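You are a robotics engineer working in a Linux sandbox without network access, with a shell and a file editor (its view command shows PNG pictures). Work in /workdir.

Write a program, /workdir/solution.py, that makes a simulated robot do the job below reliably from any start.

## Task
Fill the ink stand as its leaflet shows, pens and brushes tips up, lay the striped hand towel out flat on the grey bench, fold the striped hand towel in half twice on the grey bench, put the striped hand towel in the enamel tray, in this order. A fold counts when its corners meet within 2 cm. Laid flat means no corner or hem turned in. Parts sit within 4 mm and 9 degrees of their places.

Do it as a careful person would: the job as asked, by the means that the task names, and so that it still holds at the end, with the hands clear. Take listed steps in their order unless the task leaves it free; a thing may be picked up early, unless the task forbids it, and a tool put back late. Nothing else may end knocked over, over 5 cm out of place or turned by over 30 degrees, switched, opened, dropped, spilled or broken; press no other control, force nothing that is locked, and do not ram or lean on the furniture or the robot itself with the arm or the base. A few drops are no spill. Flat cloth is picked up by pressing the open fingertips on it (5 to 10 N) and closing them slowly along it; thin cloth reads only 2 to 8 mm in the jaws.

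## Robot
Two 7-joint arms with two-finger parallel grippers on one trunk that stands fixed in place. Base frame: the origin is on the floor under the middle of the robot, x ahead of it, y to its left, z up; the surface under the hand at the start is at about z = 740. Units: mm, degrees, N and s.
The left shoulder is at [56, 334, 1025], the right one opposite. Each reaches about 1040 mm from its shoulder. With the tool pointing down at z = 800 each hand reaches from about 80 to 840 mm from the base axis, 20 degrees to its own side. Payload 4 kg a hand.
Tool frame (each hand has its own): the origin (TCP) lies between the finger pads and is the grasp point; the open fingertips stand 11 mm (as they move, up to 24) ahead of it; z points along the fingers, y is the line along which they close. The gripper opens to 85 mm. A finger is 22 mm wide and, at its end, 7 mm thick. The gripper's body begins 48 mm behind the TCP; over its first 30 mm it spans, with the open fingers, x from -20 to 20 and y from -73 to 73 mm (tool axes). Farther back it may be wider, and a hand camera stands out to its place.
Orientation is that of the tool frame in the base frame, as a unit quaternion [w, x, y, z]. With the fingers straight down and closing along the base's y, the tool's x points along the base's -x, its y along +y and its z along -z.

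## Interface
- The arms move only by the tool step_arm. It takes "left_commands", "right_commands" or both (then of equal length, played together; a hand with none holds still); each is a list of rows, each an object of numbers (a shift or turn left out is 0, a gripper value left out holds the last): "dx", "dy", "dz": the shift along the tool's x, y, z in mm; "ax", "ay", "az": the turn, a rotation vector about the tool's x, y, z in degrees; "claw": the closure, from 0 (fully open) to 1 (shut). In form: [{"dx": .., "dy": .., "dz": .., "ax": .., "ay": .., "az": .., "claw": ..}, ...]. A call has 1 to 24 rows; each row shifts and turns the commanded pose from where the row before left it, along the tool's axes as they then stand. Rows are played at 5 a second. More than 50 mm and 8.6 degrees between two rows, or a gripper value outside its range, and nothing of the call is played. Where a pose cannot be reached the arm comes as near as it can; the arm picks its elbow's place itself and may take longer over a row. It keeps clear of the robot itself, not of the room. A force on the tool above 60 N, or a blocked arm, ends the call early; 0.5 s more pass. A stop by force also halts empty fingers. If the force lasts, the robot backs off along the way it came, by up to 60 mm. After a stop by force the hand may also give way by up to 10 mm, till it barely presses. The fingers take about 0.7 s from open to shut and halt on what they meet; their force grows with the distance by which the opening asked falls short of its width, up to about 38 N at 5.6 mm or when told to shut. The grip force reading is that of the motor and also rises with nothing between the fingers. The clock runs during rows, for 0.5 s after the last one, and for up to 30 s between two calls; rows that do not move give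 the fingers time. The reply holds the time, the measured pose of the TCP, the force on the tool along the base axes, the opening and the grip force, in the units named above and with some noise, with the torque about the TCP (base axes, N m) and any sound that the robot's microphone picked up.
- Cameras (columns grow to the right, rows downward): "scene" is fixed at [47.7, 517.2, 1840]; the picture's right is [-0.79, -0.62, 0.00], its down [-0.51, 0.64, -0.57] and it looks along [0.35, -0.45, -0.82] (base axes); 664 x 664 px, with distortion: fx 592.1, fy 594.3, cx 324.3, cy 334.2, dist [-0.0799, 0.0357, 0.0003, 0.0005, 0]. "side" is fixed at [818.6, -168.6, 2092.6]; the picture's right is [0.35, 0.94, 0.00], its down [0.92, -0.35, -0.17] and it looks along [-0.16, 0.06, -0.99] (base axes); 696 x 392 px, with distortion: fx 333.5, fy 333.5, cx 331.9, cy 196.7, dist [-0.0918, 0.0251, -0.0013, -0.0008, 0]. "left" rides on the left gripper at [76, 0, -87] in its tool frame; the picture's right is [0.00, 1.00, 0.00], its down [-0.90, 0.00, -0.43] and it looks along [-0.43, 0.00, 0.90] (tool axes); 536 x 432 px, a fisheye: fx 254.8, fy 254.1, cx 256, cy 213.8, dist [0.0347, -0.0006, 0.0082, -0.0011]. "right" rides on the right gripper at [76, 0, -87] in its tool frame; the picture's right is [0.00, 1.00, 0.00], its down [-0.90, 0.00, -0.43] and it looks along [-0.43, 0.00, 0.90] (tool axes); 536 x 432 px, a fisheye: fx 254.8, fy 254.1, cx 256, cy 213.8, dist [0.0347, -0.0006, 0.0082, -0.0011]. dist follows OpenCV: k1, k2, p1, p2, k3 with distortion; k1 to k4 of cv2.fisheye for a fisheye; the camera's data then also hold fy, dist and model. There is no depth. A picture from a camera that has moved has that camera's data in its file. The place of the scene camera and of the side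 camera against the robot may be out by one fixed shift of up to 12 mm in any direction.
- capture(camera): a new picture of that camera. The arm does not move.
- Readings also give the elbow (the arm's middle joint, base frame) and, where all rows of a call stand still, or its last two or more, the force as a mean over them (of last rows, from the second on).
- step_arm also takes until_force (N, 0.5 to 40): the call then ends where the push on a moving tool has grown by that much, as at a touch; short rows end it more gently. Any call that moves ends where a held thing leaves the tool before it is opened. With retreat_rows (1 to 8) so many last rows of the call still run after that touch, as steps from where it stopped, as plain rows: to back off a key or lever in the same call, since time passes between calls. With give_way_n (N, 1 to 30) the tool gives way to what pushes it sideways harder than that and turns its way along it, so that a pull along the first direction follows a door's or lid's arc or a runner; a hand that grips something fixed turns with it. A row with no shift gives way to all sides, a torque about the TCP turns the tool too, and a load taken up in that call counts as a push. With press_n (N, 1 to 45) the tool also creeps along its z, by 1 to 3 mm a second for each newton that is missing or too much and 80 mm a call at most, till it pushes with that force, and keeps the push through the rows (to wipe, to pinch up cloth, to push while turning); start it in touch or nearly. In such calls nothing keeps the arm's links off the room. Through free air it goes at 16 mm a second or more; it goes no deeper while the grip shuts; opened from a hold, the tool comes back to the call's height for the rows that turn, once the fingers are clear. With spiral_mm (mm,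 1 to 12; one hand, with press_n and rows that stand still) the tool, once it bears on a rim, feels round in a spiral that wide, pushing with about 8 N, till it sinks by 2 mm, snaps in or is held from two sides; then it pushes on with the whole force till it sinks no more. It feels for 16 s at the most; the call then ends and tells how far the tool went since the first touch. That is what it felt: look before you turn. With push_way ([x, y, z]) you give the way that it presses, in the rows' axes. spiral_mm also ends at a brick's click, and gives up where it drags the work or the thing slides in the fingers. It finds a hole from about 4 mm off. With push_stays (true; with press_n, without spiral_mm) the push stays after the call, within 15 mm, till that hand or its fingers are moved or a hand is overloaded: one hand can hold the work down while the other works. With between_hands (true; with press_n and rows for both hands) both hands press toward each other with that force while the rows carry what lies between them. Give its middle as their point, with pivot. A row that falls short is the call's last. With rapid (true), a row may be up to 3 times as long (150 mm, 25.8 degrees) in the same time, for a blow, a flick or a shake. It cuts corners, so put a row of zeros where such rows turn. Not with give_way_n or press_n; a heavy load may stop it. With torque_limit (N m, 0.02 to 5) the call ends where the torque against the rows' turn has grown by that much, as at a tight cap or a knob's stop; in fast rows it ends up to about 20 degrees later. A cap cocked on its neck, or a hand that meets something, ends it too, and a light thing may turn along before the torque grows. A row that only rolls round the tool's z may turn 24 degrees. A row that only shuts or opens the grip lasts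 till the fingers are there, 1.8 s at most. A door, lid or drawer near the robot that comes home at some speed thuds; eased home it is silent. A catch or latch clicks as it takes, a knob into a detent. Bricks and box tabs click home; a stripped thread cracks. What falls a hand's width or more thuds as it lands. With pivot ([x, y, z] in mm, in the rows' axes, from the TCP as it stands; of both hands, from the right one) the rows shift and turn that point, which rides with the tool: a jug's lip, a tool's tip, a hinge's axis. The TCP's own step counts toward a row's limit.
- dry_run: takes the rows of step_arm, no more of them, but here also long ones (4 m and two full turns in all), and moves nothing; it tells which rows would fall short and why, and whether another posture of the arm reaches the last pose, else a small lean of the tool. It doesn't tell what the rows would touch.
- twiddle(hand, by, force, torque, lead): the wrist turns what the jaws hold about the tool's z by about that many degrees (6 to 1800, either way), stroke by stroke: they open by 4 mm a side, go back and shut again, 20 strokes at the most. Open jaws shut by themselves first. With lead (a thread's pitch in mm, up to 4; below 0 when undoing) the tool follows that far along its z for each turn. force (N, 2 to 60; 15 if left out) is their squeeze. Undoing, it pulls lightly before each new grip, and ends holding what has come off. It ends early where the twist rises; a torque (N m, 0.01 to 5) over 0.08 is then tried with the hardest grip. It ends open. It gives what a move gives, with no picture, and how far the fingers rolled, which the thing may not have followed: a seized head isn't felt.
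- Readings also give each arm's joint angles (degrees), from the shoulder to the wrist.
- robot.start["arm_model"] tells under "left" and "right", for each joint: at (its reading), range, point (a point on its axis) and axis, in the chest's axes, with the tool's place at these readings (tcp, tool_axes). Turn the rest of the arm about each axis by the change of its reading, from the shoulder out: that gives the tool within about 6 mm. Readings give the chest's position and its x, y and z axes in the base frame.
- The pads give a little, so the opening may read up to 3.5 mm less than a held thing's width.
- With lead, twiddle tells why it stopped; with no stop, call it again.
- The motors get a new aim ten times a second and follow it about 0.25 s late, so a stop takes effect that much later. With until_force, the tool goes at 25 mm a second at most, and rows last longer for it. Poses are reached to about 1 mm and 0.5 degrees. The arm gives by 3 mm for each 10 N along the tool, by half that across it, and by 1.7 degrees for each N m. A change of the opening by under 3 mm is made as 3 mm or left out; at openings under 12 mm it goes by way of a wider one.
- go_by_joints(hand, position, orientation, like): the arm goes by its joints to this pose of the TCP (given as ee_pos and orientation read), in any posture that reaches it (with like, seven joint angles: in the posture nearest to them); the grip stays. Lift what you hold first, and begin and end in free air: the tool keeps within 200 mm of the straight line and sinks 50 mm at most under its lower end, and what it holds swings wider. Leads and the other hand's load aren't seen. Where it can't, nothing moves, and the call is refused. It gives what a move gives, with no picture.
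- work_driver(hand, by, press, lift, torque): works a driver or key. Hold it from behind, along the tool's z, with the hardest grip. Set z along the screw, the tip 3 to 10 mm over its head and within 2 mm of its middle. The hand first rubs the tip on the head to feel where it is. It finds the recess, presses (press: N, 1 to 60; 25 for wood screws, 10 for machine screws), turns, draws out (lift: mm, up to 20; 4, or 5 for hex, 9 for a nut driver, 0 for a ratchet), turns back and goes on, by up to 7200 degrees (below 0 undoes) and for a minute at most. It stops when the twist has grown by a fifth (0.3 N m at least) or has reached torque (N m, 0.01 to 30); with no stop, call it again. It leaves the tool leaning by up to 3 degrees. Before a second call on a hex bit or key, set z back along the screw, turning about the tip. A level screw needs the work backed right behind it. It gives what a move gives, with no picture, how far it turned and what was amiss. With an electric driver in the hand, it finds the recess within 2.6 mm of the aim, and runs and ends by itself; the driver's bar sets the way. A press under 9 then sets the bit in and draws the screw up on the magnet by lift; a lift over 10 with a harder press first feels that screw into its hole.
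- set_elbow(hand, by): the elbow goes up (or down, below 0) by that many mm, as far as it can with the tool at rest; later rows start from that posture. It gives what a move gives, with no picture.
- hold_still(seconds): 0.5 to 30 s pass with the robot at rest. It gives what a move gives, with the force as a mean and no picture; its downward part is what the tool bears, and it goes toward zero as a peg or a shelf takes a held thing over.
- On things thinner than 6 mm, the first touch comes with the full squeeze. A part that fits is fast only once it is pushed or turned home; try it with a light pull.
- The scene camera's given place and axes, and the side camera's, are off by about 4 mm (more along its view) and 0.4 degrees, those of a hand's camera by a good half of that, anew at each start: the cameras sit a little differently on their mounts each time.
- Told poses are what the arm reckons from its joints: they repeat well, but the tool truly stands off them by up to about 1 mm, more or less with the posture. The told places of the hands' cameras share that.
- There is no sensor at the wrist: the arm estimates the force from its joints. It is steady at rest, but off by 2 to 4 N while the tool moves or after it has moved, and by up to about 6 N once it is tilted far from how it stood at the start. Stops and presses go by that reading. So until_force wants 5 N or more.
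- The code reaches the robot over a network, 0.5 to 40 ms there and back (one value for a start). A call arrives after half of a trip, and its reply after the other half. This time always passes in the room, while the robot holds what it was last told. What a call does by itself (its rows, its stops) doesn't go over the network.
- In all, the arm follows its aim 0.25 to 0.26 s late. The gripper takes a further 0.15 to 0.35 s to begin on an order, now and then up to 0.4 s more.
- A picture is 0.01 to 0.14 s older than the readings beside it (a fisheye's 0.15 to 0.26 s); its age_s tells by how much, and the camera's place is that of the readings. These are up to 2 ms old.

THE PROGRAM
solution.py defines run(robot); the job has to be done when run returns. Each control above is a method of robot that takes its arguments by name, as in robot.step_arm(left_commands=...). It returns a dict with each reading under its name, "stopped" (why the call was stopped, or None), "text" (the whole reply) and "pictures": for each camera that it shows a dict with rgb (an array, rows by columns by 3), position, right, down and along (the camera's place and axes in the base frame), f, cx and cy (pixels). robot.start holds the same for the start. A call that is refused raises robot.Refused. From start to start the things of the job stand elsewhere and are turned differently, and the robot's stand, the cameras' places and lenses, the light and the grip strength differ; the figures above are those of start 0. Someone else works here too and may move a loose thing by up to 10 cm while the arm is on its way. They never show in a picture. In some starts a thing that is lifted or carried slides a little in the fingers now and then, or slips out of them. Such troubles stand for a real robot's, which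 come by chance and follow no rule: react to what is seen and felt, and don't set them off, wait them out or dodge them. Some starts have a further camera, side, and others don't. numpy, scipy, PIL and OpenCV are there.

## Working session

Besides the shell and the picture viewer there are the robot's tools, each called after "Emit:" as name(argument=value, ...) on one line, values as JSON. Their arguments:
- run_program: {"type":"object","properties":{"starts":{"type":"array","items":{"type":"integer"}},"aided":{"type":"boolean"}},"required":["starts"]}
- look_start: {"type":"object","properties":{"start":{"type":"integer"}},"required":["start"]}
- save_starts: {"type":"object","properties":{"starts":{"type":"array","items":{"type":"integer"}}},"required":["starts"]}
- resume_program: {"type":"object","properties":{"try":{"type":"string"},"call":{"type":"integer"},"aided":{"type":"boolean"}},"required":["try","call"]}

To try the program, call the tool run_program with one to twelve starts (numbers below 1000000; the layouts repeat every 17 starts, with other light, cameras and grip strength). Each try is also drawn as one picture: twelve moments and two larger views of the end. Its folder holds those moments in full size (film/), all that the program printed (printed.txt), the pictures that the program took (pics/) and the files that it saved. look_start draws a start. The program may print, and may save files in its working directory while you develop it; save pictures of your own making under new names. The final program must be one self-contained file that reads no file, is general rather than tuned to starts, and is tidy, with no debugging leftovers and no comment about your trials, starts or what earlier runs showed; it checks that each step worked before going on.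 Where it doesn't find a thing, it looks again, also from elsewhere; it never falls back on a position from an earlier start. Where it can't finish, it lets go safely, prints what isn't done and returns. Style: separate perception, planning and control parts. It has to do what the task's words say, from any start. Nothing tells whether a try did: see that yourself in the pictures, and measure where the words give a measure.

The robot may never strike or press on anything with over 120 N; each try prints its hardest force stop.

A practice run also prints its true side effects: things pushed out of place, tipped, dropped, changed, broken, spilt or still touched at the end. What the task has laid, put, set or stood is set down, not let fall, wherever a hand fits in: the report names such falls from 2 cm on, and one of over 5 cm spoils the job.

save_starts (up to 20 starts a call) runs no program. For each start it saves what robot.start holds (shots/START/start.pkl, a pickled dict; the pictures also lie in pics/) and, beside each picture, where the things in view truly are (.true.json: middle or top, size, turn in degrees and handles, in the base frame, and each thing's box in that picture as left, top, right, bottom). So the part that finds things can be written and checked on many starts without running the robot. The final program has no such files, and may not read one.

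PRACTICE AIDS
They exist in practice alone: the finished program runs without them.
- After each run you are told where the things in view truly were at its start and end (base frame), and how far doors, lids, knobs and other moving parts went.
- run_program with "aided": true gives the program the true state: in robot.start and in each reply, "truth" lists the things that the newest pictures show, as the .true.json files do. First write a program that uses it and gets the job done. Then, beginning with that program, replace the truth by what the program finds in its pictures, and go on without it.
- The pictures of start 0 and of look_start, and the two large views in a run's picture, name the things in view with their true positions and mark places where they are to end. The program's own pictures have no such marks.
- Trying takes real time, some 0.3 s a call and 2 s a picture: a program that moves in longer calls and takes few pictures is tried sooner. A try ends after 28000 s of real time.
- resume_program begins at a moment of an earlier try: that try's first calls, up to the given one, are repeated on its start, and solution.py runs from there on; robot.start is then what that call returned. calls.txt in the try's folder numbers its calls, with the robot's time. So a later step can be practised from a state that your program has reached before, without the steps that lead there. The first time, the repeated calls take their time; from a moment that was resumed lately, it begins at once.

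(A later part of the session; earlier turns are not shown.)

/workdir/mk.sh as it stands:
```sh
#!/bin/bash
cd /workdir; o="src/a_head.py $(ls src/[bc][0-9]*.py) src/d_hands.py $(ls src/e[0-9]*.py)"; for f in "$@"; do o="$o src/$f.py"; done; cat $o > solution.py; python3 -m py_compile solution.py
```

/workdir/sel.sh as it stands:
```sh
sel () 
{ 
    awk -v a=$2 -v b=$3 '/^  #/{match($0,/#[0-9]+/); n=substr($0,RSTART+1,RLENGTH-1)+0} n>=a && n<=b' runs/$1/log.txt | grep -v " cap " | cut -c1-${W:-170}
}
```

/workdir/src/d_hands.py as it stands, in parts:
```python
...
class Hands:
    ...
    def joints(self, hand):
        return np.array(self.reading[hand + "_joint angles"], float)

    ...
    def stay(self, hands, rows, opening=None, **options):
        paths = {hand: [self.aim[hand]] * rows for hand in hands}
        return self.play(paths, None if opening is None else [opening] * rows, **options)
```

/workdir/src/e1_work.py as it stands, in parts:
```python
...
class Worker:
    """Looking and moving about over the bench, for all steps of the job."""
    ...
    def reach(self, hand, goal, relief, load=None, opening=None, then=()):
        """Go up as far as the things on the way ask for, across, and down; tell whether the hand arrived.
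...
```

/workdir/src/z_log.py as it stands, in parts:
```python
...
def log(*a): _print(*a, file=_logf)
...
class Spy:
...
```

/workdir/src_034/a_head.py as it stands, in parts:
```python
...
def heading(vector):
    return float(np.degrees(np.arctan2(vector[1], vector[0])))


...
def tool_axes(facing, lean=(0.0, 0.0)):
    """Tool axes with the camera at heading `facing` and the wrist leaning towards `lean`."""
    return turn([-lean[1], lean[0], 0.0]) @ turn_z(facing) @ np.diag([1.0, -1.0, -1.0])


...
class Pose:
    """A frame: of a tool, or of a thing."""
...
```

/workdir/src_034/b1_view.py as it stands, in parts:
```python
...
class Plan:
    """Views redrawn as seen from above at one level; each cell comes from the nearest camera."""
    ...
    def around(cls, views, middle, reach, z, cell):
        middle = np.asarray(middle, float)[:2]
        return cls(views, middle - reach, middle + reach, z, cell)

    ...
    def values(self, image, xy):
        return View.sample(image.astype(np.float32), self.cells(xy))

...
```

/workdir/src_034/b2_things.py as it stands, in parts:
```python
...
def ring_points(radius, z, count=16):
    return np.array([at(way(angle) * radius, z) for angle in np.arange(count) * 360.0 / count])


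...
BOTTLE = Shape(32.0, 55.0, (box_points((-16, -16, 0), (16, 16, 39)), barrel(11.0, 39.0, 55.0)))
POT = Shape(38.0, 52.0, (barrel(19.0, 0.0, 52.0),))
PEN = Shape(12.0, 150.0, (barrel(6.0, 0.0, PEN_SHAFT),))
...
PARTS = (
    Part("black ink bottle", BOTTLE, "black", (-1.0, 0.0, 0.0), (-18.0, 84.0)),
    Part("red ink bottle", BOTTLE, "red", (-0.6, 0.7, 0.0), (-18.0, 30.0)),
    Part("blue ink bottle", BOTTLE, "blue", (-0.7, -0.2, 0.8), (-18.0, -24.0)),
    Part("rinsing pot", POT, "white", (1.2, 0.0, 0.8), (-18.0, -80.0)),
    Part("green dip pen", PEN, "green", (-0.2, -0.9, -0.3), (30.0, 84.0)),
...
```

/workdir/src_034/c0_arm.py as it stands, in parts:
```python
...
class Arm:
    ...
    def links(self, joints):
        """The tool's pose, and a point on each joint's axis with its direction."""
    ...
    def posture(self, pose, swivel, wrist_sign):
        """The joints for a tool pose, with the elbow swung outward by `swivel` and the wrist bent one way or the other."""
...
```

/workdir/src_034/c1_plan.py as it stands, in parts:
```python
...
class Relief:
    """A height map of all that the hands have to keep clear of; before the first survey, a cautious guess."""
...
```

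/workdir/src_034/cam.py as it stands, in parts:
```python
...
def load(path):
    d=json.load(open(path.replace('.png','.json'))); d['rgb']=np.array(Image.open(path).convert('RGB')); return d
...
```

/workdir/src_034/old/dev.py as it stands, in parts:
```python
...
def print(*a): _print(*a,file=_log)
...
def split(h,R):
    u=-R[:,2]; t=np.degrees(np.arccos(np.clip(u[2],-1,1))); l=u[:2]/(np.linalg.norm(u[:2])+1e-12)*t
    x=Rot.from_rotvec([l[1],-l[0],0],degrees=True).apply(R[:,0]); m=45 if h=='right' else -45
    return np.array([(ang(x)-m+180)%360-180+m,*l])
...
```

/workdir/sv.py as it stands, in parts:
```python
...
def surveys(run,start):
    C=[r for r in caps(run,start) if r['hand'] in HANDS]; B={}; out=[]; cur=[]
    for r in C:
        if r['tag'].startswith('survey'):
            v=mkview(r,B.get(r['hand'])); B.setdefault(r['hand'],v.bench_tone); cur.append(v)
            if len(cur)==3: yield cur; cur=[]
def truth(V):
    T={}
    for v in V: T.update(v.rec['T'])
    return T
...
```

View /workdir/v/a.png

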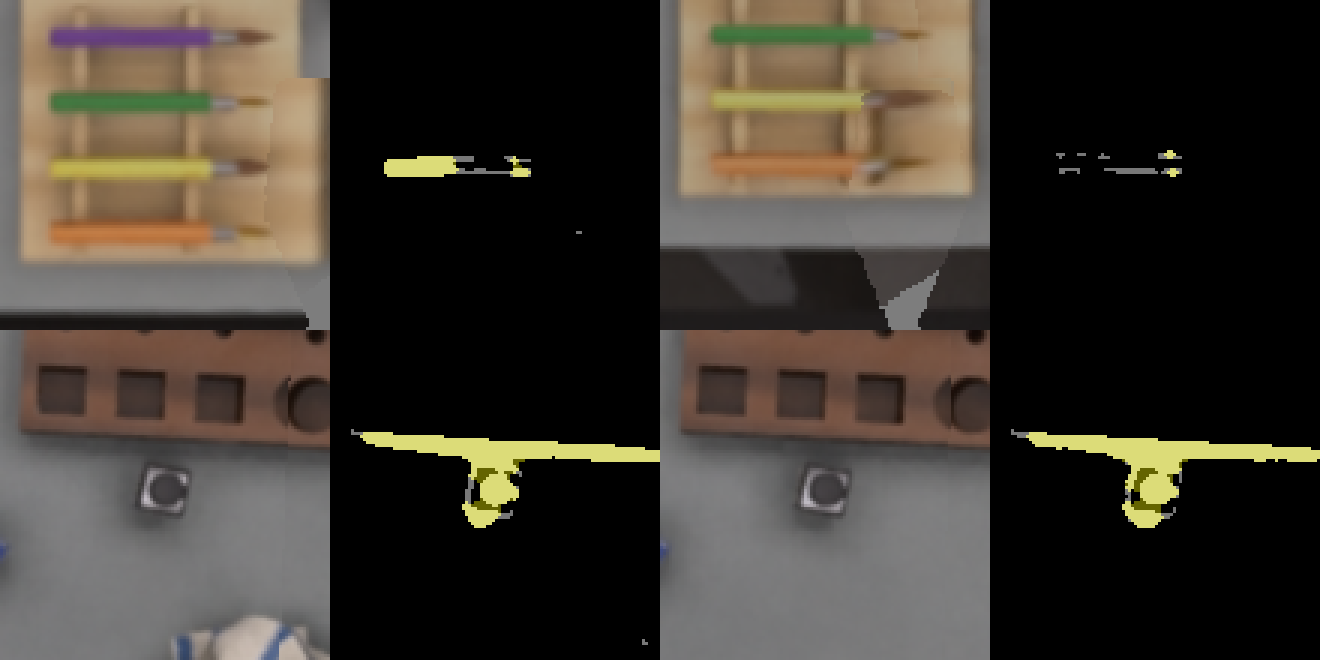

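```bash
cd /workdir && cat > cs.py <<'EOF'
from sv import *
seen={}
for d in sorted(glob.glob('runs/0*_start*')):
    run,st=map(int,re.findall(r'\d+',d))
    if run>=12 and glob.glob(d+'/cap00[3-6].pkl'): seen[st]=run
print(len(seen),sorted(seen))
D={}
for st,run in sorted(seen.items()):
    try: V=next(surveys(run,st))
    except Exception as e: print('skip',run,st,type(e)); continue
    D[st]=(run,V)
pickle.dump({k:v[0] for k,v in D.items()},open('v/surv.pkl','wb'))
rows={p.colour:[] for p in PARTS}; wood=[]
for st,(run,V) in D.items():
    T=truth(V)
    for p in PARTS:
        t=T.get(p.name)
        if not t or p.shape is POT: continue
        c=np.array(t['centre'],float)
        if p.shape is PEN: pts=c+np.outer(np.arange(-15,60,5.),[0,1,0]); z=c[2]+3
        else: pts=c+ring_points(5,0,8); z=c[2]+27
        if p.shape is BOTTLE and t['tilt']>5: continue
        P=Plan.around(V,c,90,z,2.0); x=np.array([P.values(P.tones[...,i],pts) for i in range(3)]).T
        m=np.median(x,0); rows[p.colour].append((st,m[0],heading(m[1:]),np.hypot(*m[1:])))
        if p.colour=='orange':
            x=np.array([P.values(P.tones[...,i],np.vstack([pts+[17,0,0],pts-[17,0,0]])) for i in range(3)]).T; m2=np.median(x,0); wood.append((st,m2[0],heading(m2[1:]),np.hypot(*m2[1:]),np.hypot(*m[1:])/np.hypot(*m2[1:])))
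rows['wood']=wood
for k,r in rows.items():
    r=np.array(r); 
    if len(r): print(k,len(r),*['%s %s'%(n,np.percentile(r[:,i],[0,10,50,90,100])) for i,n in list(enumerate(('','light','hue','sat','ratio')))[1:r.shape[1]]])
EOF
time python3 cs.py; grep -h "^\* examine" runs/046*/log.txt | awk '{c=$NF; sub("c","",c); k=$3; a[k]=a[k]" "c} END{for(k in a){n=split(a[k],v," "); asort(v); print k,n,v[1],v[2],v[3],v[int(n/2)],v[n]}}' 2>/dev/null
```

```text
31 [0, 1, 2, 3, 4, 7, 8, 10, 11, 12, 13, 14, 15, 16, 17, 19, 20, 21, 24, 25, 26, 27, 28, 29, 30, 32, 33, 45, 46, 49, 63]
skip 45 32 <class 'StopIteration'>
black 24 light [-0.9  -0.89 -0.74 -0.55 -0.42] hue [-2.93 16.62 33.52 50.08 52.98] sat [0.04 0.05 0.06 0.06 0.07]
red 29 light [-0.47 -0.42 -0.3  -0.24 -0.11] hue [-3.34 -1.91 -0.78  0.59  1.63] sat [0.62 0.89 0.98 1.16 1.21]
blue 30 light [-0.41 -0.35 -0.28 -0.2  -0.19] hue [106.19 106.58 110.33 113.79 115.09] sat [0.52 0.62 0.71 0.77 0.8 ]
green 30 light [-0.57 -0.52 -0.47 -0.4  -0.11] hue [-135.63 -134.08 -131.9  -123.77  -82.71] sat [0.34 0.57 0.79 0.87 0.91]
orange 30 light [-0.32 -0.24 -0.15 -0.1   0.01] hue [-59.26 -57.75 -53.87 -50.61 -46.86] sat [0.47 0.72 0.9  1.07 1.2 ]
purple 30 light [-0.38 -0.35 -0.3  -0.23 -0.15] hue [20.05 53.45 56.52 57.8  58.13] sat [0.27 0.69 0.83 0.89 0.96]
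yellow 30 light [-0.1  -0.07  0.04  0.11  0.17] hue [-89.54 -85.96 -82.01 -78.22 -70.58] sat [0.58 0.73 0.95 1.25 1.35]
wood 30 light [-0.15 -0.15 -0.04  0.04  0.09] hue [-55.4  -54.23 -53.15 -51.15 -49.76] sat [0.23 0.26 0.31 0.33 0.35] ratio [1.5  2.55 2.97 3.64 4.13]
orange 19 0.55 0.65 0.66 0.70 0.78
purple 109 0.71 0.71 0.72 0.79 0.88
red 15 0.61 0.64 0.65 0.68 0.82
yellow 25 0.68 0.68 0.69 0.86 0.90
white 15 0.58 0.63 0.64 0.65 0.78
black 30 0.22 0.23 0.23 0.70 0.80
green 47 0.73 0.78 0.78 0.86 0.91
blue 15 0.54 0.58 0.58 0.65 0.78
real	0m7.304s
user	0m6.001s
sys	0m0.824s
```

```bash
cd /workdir && python3 - <<'EOF'
import pickle
s=pickle.load(open('shots/0/start.pkl','rb')); print(s['arm_model']['right']['range'])
EOF
cat > src/x6.py <<'EOF'
def run(robot):
    global SPY
    import time
    SPY=robot=Spy(robot); W=robot.worker=Worker(robot); H=W.hands; arm=H.arms['right']; R=Relief(None)
    log('* wall',time.time()%10000)
    W.reach('left',W.PARKED['left'],R); W.reach('right',W.PARKED['right'],R)
    def go(j,like=True):
        pose=arm.links(j)[0]; x,y,z,w=Rotation.from_matrix(pose.axes).as_quat().tolist(); j0=H.joints('right')
        mid=[arm.links(j0+(j-j0)*s)[0].point for s in np.linspace(0,1,11)]
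        try:
            r=robot.r.go_by_joints(hand='right',position=pose.point.tolist(),orientation=[w,x,y,z],**({'like':list(map(float,j))} if like else {})); H.reading={**H.reading,**r}; H.aim['right']=H.pose('right'); res='ok %s'%H.joints('right')
        except robot.Refused as e: res='REFUSED'
        log('*',j0,'->',j,'z',int(mid[0][2]),int(min(m[2] for m in mid)),int(mid[-1][2]),res); return res!='REFUSED'
    z=1040
    A=Pose(np.array([400.,-123,z]),tool_axes(-90,(0,-50))); B=Pose(np.array([470.,-132,z]),tool_axes(0))
    sw=[20,5,35,-12,20,5][START%6]
    a=arm.posture(A,sw,-1.); b=arm.posture(B,20.,1.)
    if START%2: H.stay(['right'],3,opening=12.7)
    j=H.joints('right')
    for s in (.25,.5,.75,1): go(j+(a-j)*s)
    j=H.joints('right')
    if not go((j+b)/2): go((j+b)/2,False); 
    j=H.joints('right')
    for s in (.2,.4,.6,.8,1): go(j+(b-j)*s)
    log('* wall',time.time()%10000)
EOF
./mk.sh z_log x6
```

```text
[[-175.0, 175.0], [-126.0, 126.0], [-175.0, 175.0], [2.0, 145.0], [-175.0, 175.0], [-117.0, 117.0], [-175.0, 175.0]]
```

Emit:
run_program(starts=[0,1], aided=true)

```text
start 0: the program ran to its end; ended at 33 s after 13 calls; force stops 0; side effects: none; picture: runs/047_start0/film.png
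truly, at the start (base frame, mm): ink stand middle [611.0, -91.0, 753.0], turned -88.0 degrees; black ink bottle middle [573.0, 121.0, 767.0], turned 173.0 degrees; red ink bottle middle [510.0, 210.0, 776.0], turned 140.0 degrees; blue ink bottle middle [513.0, 38.0, 767.0], turned 111.0 degrees; rinsing pot middle [354.0, 93.0, 766.0], turned 96.0 degrees; green dip pen middle [400.0, 264.0, 764.0], turned 0.0 degrees; orange dip pen middle [314.0, 264.0, 764.0], turned 0.0 degrees; purple ink brush middle [443.0, 264.0, 764.0], turned 0.0 degrees; yellow ink brush middle [357.0, 264.0, 764.0], turned 0.0 degrees; striped hand towel middle [462.0, -129.0, 759.0], its own corners [[419.0, -226.0, 741.0], [402.0, -89.0, 741.0], [450.0, -117.0, 813.0], [540.0, -206.0, 741.0]], 27% lying open; grey bench top [636.0, -66.0, 740.0], turned -90.0 degrees; towel tray top [411.0, -347.0, 744.0], turned -81.0 degrees; pen board middle [446.0, 264.0, 749.0], turned -90.0 degrees; enamel tray middle [411.0, -347.0, 752.0], turned -81.0 degrees
truly, at the end (base frame, mm): ink stand middle [611.0, -91.0, 753.0], turned -88.0 degrees; black ink bottle middle [573.0, 121.0, 767.0], turned 173.0 degrees; red ink bottle middle [510.0, 210.0, 776.0], turned 140.0 degrees; blue ink bottle middle [513.0, 38.0, 767.0], turned 111.0 degrees; rinsing pot middle [354.0, 93.0, 766.0], turned 96.0 degrees; green dip pen middle [400.0, 264.0, 764.0], turned 0.0 degrees; orange dip pen middle [314.0, 264.0, 764.0], turned 0.0 degrees; purple ink brush middle [443.0, 264.0, 764.0], turned 0.0 degrees; yellow ink brush middle [357.0, 264.0, 764.0], turned 0.0 degrees; striped hand towel middle [462.0, -129.0, 759.0], its own corners [[419.0, -226.0, 741.0], [402.0, -89.0, 741.0], [450.0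, -117.0, 813.0], [540.0, -206.0, 741.0]], 27% lying open; grey bench top [636.0, -66.0, 740.0], turned -90.0 degrees; towel tray top [411.0, -347.0, 744.0], turned -81.0 degrees; enamel tray middle [411.0, -347.0, 752.0], turned -81.0 degrees; pen board middle [446.0, 264.0, 749.0], turned -90.0 degrees; ink stand leaflet middle [856.0, -69.0, 873.0], turned -80.0 degrees

start 1: the program ran to its end; ended at 34 s after 13 calls; force stops 0; side effects: none; picture: runs/047_start1/film.png
truly, at the start (base frame, mm): ink stand middle [559.0, -173.0, 753.0], turned -97.0 degrees; black ink bottle middle [459.0, 220.0, 776.0], turned 89.0 degrees; red ink bottle middle [541.0, -1.0, 767.0], turned -51.0 degrees; blue ink bottle middle [310.0, -133.0, 767.0], turned -135.0 degrees; rinsing pot middle [458.0, 20.0, 766.0], turned -59.0 degrees; green dip pen middle [356.0, 172.0, 764.0], turned -1.0 degrees; orange dip pen middle [270.0, 174.0, 764.0], turned -1.0 degrees; purple ink brush middle [399.0, 171.0, 764.0], turned -1.0 degrees; yellow ink brush middle [313.0, 173.0, 764.0], turned -1.0 degrees; striped hand towel middle [446.0, -133.0, 765.0], its own corners [[399.0, -217.0, 743.0], [418.0, -66.0, 741.0], [408.0, -119.0, 786.0], [515.0, -206.0, 773.0]], 28% lying open; grey bench top [586.0, -166.0, 740.0], turned -90.0 degrees; towel tray top [360.0, -486.0, 744.0], turned -107.0 degrees; pen board middle [402.0, 171.0, 749.0], turned -91.0 degrees; ink stand leaflet middle [797.0, -168.0, 873.0], turned -105.0 degrees; enamel tray middle [360.0, -486.0, 752.0], turned -107.0 degrees
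truly, at the end (base frame, mm): ink stand middle [559.0, -173.0, 753.0], turned -97.0 degrees; black ink bottle middle [459.0, 220.0, 776.0], turned 89.0 degrees; red ink bottle middle [541.0, -1.0, 767.0], turned -51.0 degrees; blue ink bottle middle [310.0, -133.0, 767.0], turned -135.0 degrees; rinsing pot middle [458.0, 20.0, 766.0], turned -59.0 degrees; green dip pen middle [356.0, 172.0, 764.0], turned -1.0 degrees; orange dip pen middle [270.0, 174.0, 764.0], turned -1.0 degrees; purple ink brush middle [399.0, 171.0, 764.0], turned -1.0 degrees; yellow ink brush middle [313.0, 173.0, 764.0], turned -1.0 degrees; striped hand towel middle [446.0, -133.0, 765.0], its own corners [[399.0, -217.0, 743.0], [418.0, -66.0, 741.0], [408.0, -119.0, 786.0], [515.0, -206.0, 773.0]], 28% lying open; grey bench top [586.0, -166.0, 740.0], turned -90.0 degrees; towel tray top [360.0, -486.0, 744.0], turned -107.0 degrees; ink stand leaflet middle [797.0, -168.0, 873.0], turned -105.0 degrees; pen board middle [402.0, 171.0, 749.0], turned -91.0 degrees
```

Emit:
run_program(starts=[2], aided=true)

```text
start 2: the program ran to its end; ended at 33 s after 13 calls; force stops 0; side effects: none; picture: runs/048_start2/film.png
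truly, at the start (base frame, mm): ink stand middle [582.0, -105.0, 753.0], turned -89.0 degrees; black ink bottle middle [495.0, -174.0, 767.0], turned 141.0 degrees; red ink bottle middle [601.0, 122.0, 767.0], turned 116.0 degrees; blue ink bottle middle [451.0, -1.0, 767.0], turned -92.0 degrees; rinsing pot middle [290.0, -40.0, 766.0], turned -84.0 degrees; green dip pen middle [350.0, 214.0, 764.0], turned 0.0 degrees; orange dip pen middle [264.0, 214.0, 764.0], turned 0.0 degrees; purple ink brush middle [393.0, 214.0, 764.0], turned 0.0 degrees; yellow ink brush middle [307.0, 214.0, 764.0], turned 0.0 degrees; striped hand towel middle [450.0, -105.0, 763.0], its own corners [[406.0, -195.0, 741.0], [373.0, -61.0, 741.0], [432.0, -48.0, 790.0], [509.0, -147.0, 741.0]], 24% lying open; grey bench top [586.0, -116.0, 740.0], turned -90.0 degrees; towel tray top [396.0, -401.0, 744.0], turned -91.0 degrees; pen board middle [396.0, 214.0, 749.0], turned -90.0 degrees; ink stand leaflet middle [782.0, -113.0, 873.0], turned -101.0 degrees; enamel tray middle [396.0, -401.0, 752.0], turned -91.0 degrees
truly, at the end (base frame, mm): ink stand middle [582.0, -105.0, 753.0], turned -89.0 degrees; black ink bottle middle [495.0, -174.0, 767.0], turned 141.0 degrees; red ink bottle middle [601.0, 122.0, 767.0], turned 116.0 degrees; blue ink bottle middle [451.0, -1.0, 767.0], turned -92.0 degrees; rinsing pot middle [290.0, -40.0, 766.0], turned -84.0 degrees; green dip pen middle [350.0, 214.0, 764.0], turned 0.0 degrees; orange dip pen middle [264.0, 214.0, 764.0], turned 0.0 degrees; purple ink brush middle [393.0, 214.0, 764.0], turned 0.0 degrees; yellow ink brush middle [307.0, 214.0, 764.0], turned 0.0 degrees; striped hand towel middle [450.0, -105.0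, 763.0], its own corners [[406.0, -195.0, 741.0], [373.0, -61.0, 741.0], [432.0, -48.0, 790.0], [509.0, -147.0, 741.0]], 24% lying open; grey bench top [586.0, -116.0, 740.0], turned -90.0 degrees; towel tray top [396.0, -401.0, 744.0], turned -91.0 degrees; ink stand leaflet middle [782.0, -113.0, 873.0], turned -101.0 degrees; enamel tray middle [396.0, -401.0, 752.0], turned -91.0 degrees; pen board middle [396.0, 214.0, 749.0], turned -90.0 degrees
```

```bash
cd /workdir; grep -h "^\*" runs/047*/log.txt runs/048*/log.txt | cut -c1-200 | tr -s ' '
```

```text
* wall 5821.4725086688995
* strain left 0.12 -7.03 [-49.45 8.01 -26.36 92.48 3.6 80.34 42.73]
* [-10.2 7.5 -0.3 92.2 -0.2 80.2 25.1] -> [-19.5 11. -13.9 97.7 34.8 46.2 46.2] z 1079 1070 1091 ok [-16.4 10.9 -10. 97.6 33.3 46. 47.6]
* [-16.4 10.9 -10. 97.6 33.3 46. 47.6] -> [-28.8 14.6 -27.5 103.2 69.8 12.3 67.3] z 1091 1091 1135 ok [-26.8 14.3 -25. 103.1 67.8 11.8 68.7]
* [-26.8 14.3 -25. 103.1 67.8 11.8 68.7] -> [-38.1 18.1 -41.1 108.6 104.8 -21.7 88.4] z 1135 1109 1109 ok [-37.6 18.1 -40.6 108.4 105.5 -22. 87.7]
* [-37.6 18.1 -40.6 108.4 105.5 -22. 87.7] -> [-47.4 21.7 -54.7 114.1 139.7 -55.6 109.5] z 1109 1039 1039 ok [-46.2 20.8 -53. 114.1 138.8 -56.2 110.4]
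* [-46.2 20.8 -53. 114.1 138.8 -56.2 110.4] -> [-23.1 23.2 -46.5 97.5 77.6 11.6 35.1] z 1040 1040 1145 ok [-21.6 22.6 -44.3 97.6 76.6 10.7 35.5]
* [-21.6 22.6 -44.3 97.6 76.6 10.7 35.5] -> [-17.3 23.2 -43.4 94.3 64.6 24.4 20.3] z 1145 1123 1123 ok [-16.9 23.1 -42.8 94.1 63.4 24.2 21.3]
* [-16.9 23.1 -42.8 94.1 63.4 24.2 21.3] -> [-13. 23.8 -42.6 90.9 52.5 38.1 5.2] z 1123 1091 1091 ok [-13.4 24. -43.2 90.8 52.5 38.4 5.6]
* [-13.4 24. -43.2 90.8 52.5 38.4 5.6] -> [ -8.6 24.4 -41.7 87.6 40.5 51.9 -10. ] z 1091 1060 1060 ok [ -8.7 24.2 -41.6 87.9 40.3 51.4 -9.6]
* [ -8.7 24.2 -41.6 87.9 40.3 51.4 -9.6] -> [ -4.3 25. -40.9 84.3 28.5 65.6 -25.1] z 1060 1040 1040 ok [ -3.7 24.8 -39.9 84.4 28.1 65.3 -24.8]
* [ -3.7 24.8 -39.9 84.4 28.1 65.3 -24.8] -> [ -0. 25.6 -40. 81. 16.4 79.3 -40.3] z 1039 1036 1039 ok [ -0.7 25.8 -41.4 81. 17.2 79.4 -40.9]
* wall 5873.800717592239
* wall 5822.476025819778
* [-21. 7.9 -13.2 91.9 1.9 80.2 22.5] -> [-20.5 9.4 -14.1 97.7 33.5 43.6 47.1] z 1080 1075 1109 ok [-19.7 9.4 -13.2 97.5 33. 43.8 47.7]
* [-19.7 9.4 -13.2 97.5 33. 43.8 47.7] -> [-20. 11. -15. 103.4 65.1 7. 71.7] z 1109 1109 1169 ok [-18. 10.8 -12.7 103.5 64.7 6.7 71.8]
* [-18. 10.8 -12.7 103.5 64.7 6.7 71.8] -> [-19.6 12.5 -15.9 109.2 96.7 -29.7 96.3] z 1169 1128 1128 ok [-20.8 12.6 -17.6 109.1 97.2 -29.1 96.1]
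* [-20.8 12.6 -17.6 109.1 97.2 -29.1 96.1] -> [-19.1 14. -16.8 114.9 128.3 -66.3 120.9] z 1128 1040 1040 ok [-20.3 14. -18.2 115. 128.5 -65.9 120.5]
* [-20.3 14. -18.2 115. 128.5 -65.9 120.5] -> [-10.1 19.8 -29. 98. 72.4 6.7 40.2] z 1040 1040 1143 ok [ -7.8 19.3 -25.6 98.3 70.9 5.1 41.1]
* [ -7.8 19.3 -25.6 98.3 70.9 5.1 41.1] -> [ -6.2 20.6 -28.4 94.8 60. 19.9 24.8] z 1143 1123 1123 ok [ -3.8 20. -25. 95.2 58.1 18.5 26. ]
* [ -3.8 20. -25. 95.2 58.1 18.5 26. ] -> [ -4.6 21.8 -31.3 91.4 49.1 34.8 8.6] z 1123 1092 1092 ok [ -3.8 21.5 -30. 91.4 48. 34.5 9.4]
* [ -3.8 21.5 -30. 91.4 48. 34.5 9.4] -> [ -3.1 23.1 -34.1 87.9 38.2 49.6 -7.7] z 1092 1060 1060 ok [ -2.9 22.9 -33.9 88.2 38.3 49.3 -7.7]
* [ -2.9 22.9 -33.9 88.2 38.3 49.3 -7.7] -> [ -1.5 24.3 -37. 84.4 27.2 64.4 -23.9] z 1060 1039 1039 ok [ -1.3 24.3 -36.9 84.4 27.4 64.5 -24. ]
* [ -1.3 24.3 -36.9 84.4 27.4 64.5 -24. ] -> [ 0.1 25.6 -39.8 81. 16.3 79.3 -40.2] z 1039 1036 1039 ok [ -0.9 25.8 -41.5 81.1 17.1 79.3 -40.8]
* wall 5875.053276062012
* wall 5939.814106464386
* strain left 0.28 -7.03 [-49.51 7.99 -26.44 92.52 3.6 80.33 42.71]
* [-12.5 7.6 -3.4 92. 0.6 80.3 24.2] -> [-23.5 13.5 -20.9 97.5 38.9 48.2 42. ] z 1080 1065 1076 ok [-23.3 13.6 -20.7 97.4 38.8 48.3 42.1]
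* [-23.3 13.6 -20.7 97.4 38.8 48.3 42.1] -> [-34.5 19.4 -38.3 102.9 77.3 16.2 59.7] z 1075 1075 1105 ok [-33.1 19.1 -36.6 102.7 75.2 15.8 61.2]
* [-33.1 19.1 -36.6 102.7 75.2 15.8 61.2] -> [-45.6 25.3 -55.8 108.4 115.6 -15.9 77.5] z 1105 1093 1093 ok [-44.6 24.7 -54.2 108.4 114.2 -16.7 78.6]
* [-44.6 24.7 -54.2 108.4 114.2 -16.7 78.6] -> [-56.6 31.2 -73.3 113.9 153.9 -47.9 95.2] z 1093 1039 1039 ok [-56. 29.9 -71.3 114.1 151.6 -48.6 97.8]
* [-56. 29.9 -71.3 114.1 151.6 -48.6 97.8] -> [-28. 27.7 -55.7 97.6 84. 15.4 28.8] z 1039 1039 1132 ok [-28.5 28.3 -56.8 97.4 84.5 16.1 28.9]
* [-28.5 28.3 -56.8 97.4 84.5 16.1 28.9] -> [-22.8 27.8 -53.4 94.1 70.9 28.7 15.1] z 1132 1107 1107 ok [-22.5 27.6 -53. 93.9 70.2 28.8 15.6]
* [-22.5 27.6 -53. 93.9 70.2 28.8 15.6] -> [-17.1 27.2 -50.1 90.8 57.3 41.4 1.2] z 1108 1077 1077 ok [-16.3 26.7 -48.7 91.1 56.6 40.7 1.7]
* [-16.3 26.7 -48.7 91.1 56.6 40.7 1.7] -> [-11.4 26.7 -46.7 87.6 43.6 54. -12.6] z 1077 1050 1050 ok [-11.4 26.7 -46.9 87.7 43.9 54. -12.8]
* [-11.4 26.7 -46.9 87.7 43.9 54. -12.8] -> [ -5.7 26.1 -43.4 84.3 30. 66.7 -26.4] z 1050 1035 1035 ok [ -5.7 26. -43.4 84.5 30.1 66.4 -26.6]
* [ -5.7 26. -43.4 84.5 30.1 66.4 -26.6] -> [ -0. 25.6 -40. 81. 16.4 79.3 -40.2] z 1035 1034 1039 ok [ -1. 25.9 -42. 81.1 17.5 79.3 -41.3]
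* wall 5990.224633932114
```

```bash
cd /workdir && . ./sel.sh; W=130 sel 046_start27 150 172 | grep -v strain | head -16; grep -h "^\* examine \(green\|orange\|purple\|yellow\)" runs/046*/log.txt | sed 's/.*ERR//' | tr -d '[]' | awk '{print $1,$2,$3}' | python3 -c "
import sys,numpy as np
a=np.array([l.split() for l in sys.stdin if 'None' not in l and len(l.split())==3 and l[0]!='*'],float); print(np.percentile(a,[0,5,50,95,100],axis=0))"; grep -h "^\* calibrate" runs/046*/log.txt | sed 's/.*ERR//'; grep -n "60 N\|exceed\|too great\|above" runs/046_start24/log.txt | cut -c1-220 | head
```

```text
  #150 t249 R 15 [350.  204.4 855.2] w85.1 g0 F [ 0.8 -2.5  0.8]  
  #153 t251 R 2 [353.4 258.9 882.1] w85.1 g0 F [ 0.4 -1.  -0.4]  
* examine green [348.4 211.9 761.5] yaw 0.0 tilt 90 ERR [-1.6 -2.1 -2.5] 0.0 c0.84
* plan green right seat
  #156 t256 go_by_joints right [ 31.6  53.6 -23.6 109.4  48.6 -23.2  -1.7] [ 31.   53.8 -24.8 109.2  48.1 -22.1  -0.7] None
  #157 t257 R 1 [348.9 225.6 799.5] w28.5 g0 F [ 0.4 -3.  -0.8]  
  #158 t259 R 1 [348.5 225.7 774.5] w28.5 g0 F [ 0.7 -1.7 -1.1] {'until_force': 9.0} 
  #159 t261 R 3 [348.5 225.6 774.5] w12.8 g20 F [ 0.8 -2.1 -1.2]  
  #160 t261 R 1 [349.2 224.7 788.7] w12.8 g21 F [ 0.5 -2.1 -1.2]  
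  #161 t262 R 3 [349.4 224.4 911.8] w12.8 g21 F [ 0.1 -2.3 -1.6]  
  #162 t267 go_by_joints right [  6.6  35.4 -32.3  89.5  20.7  61.2 -57. ] [  8.3  34.7 -29.7  89.6  19.1  60.5 -56. ] None
  #163 t268 R 1 [ 492.3 -111.3  868. ] w12.8 g21 F [ 0.8 -0.6 -1.1]  
  #166 t273 R 14 [621.3 -45.5 838.8] w12.8 g21 F [ 0.9 -2.7 -1.3]  
  #167 t274 R 1 [621.5 -45.4 829.4] w12.8 g21 F [ 0.7 -2.8 -0.2] {'until_force': 6.0} in row 1 (right hand): the force on the tool
* touch green -1.44 TRUE off [-3.  16.7 20. ] yaw 239 tilt 1 stand [570.0, -127.0] -103.0
* sight green [-1.87  1.02 -1.44] [ 0.5   0.25 20.  ] 1.44 TRUE off [-3.  16.7 20. ] yaw 239 tilt 1 stand [570.0, -127.0] -103.0
[[-5.   -3.9  -6.8 ]
 [-3.7  -2.9  -2.5 ]
 [-0.8  -1.2  -1.3 ]
 [ 1.02  1.4   0.61]
 [ 4.3   3.3   2.1 ]]
 [ 1.7 -0.6  0. ] 0.0 [ 0.36  1.93 -3.22 -0.15  0.18  0.07] 0.64
 [-2.1 -0.6  0. ] -0.6 [ 0.36 -1.38 -0.69  0.26 -0.47  0.52] 0.64
 [-0.7 -1.9  0. ] -0.6 [ 0.36 -0.68  5.68 -0.65  0.1   0.04] 0.66
 [-0.1  1.4  0. ] -0.3 [-1.34  0.09 -2.13 -0.14  0.11 -0.03] 0.63
 [-0.5 -3.1  0. ] -0.5 [ 0.34 -0.95 -0.67 -0.27 -0.55  0.14] 0.65
 [-0.1 -1.2  0. ] -0.3 [ 1.27  0.18  0.01  0.19  0.05 -0.38] 0.67
 [-0.4  2.8  0. ] -0.6 [ 2.35 -0.25 -1.04 -0.    0.11  0.12] 0.63
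 [-1.4 -1.   0. ] 0.2 [ 1.87 -0.06  0.    0.1   0.1  -0.06] 0.64
 [-0.1 -0.2  0. ] -0.8 [ 0.36  3.06  0.34  0.08 -0.04  0.42] 0.67
 [-0.3 -0.3  0. ] -0.5 [ 1.31  1.63 -0.56  0.1  -0.46  0.77] 0.66
 [ 1.  -0.1  0. ] -0.3 [-1.31  0.03 -1.12 -0.1   0.01  0.28] 0.62
 [ 0.8 -1.2  0. ] -0.1 [ 1.56  0.99 -7.94 -0.15  0.    0.48] 0.64
557:  #452 t806 L 24 [ 222.  -202.6  919.4] w4.8 g4 F [ 0.8  0.6 -1.2]  in row 11 (right hand): the force on the tool passed its limit at 60 N (the readin
558:  #452 t806 R 24 [ 366.7 -216.6  920.8] w5.2 g4 F [ 1.2  0.4 -1. ]  in row 11 (right hand): the force on the tool passed its limit at 60 N (the readin
```

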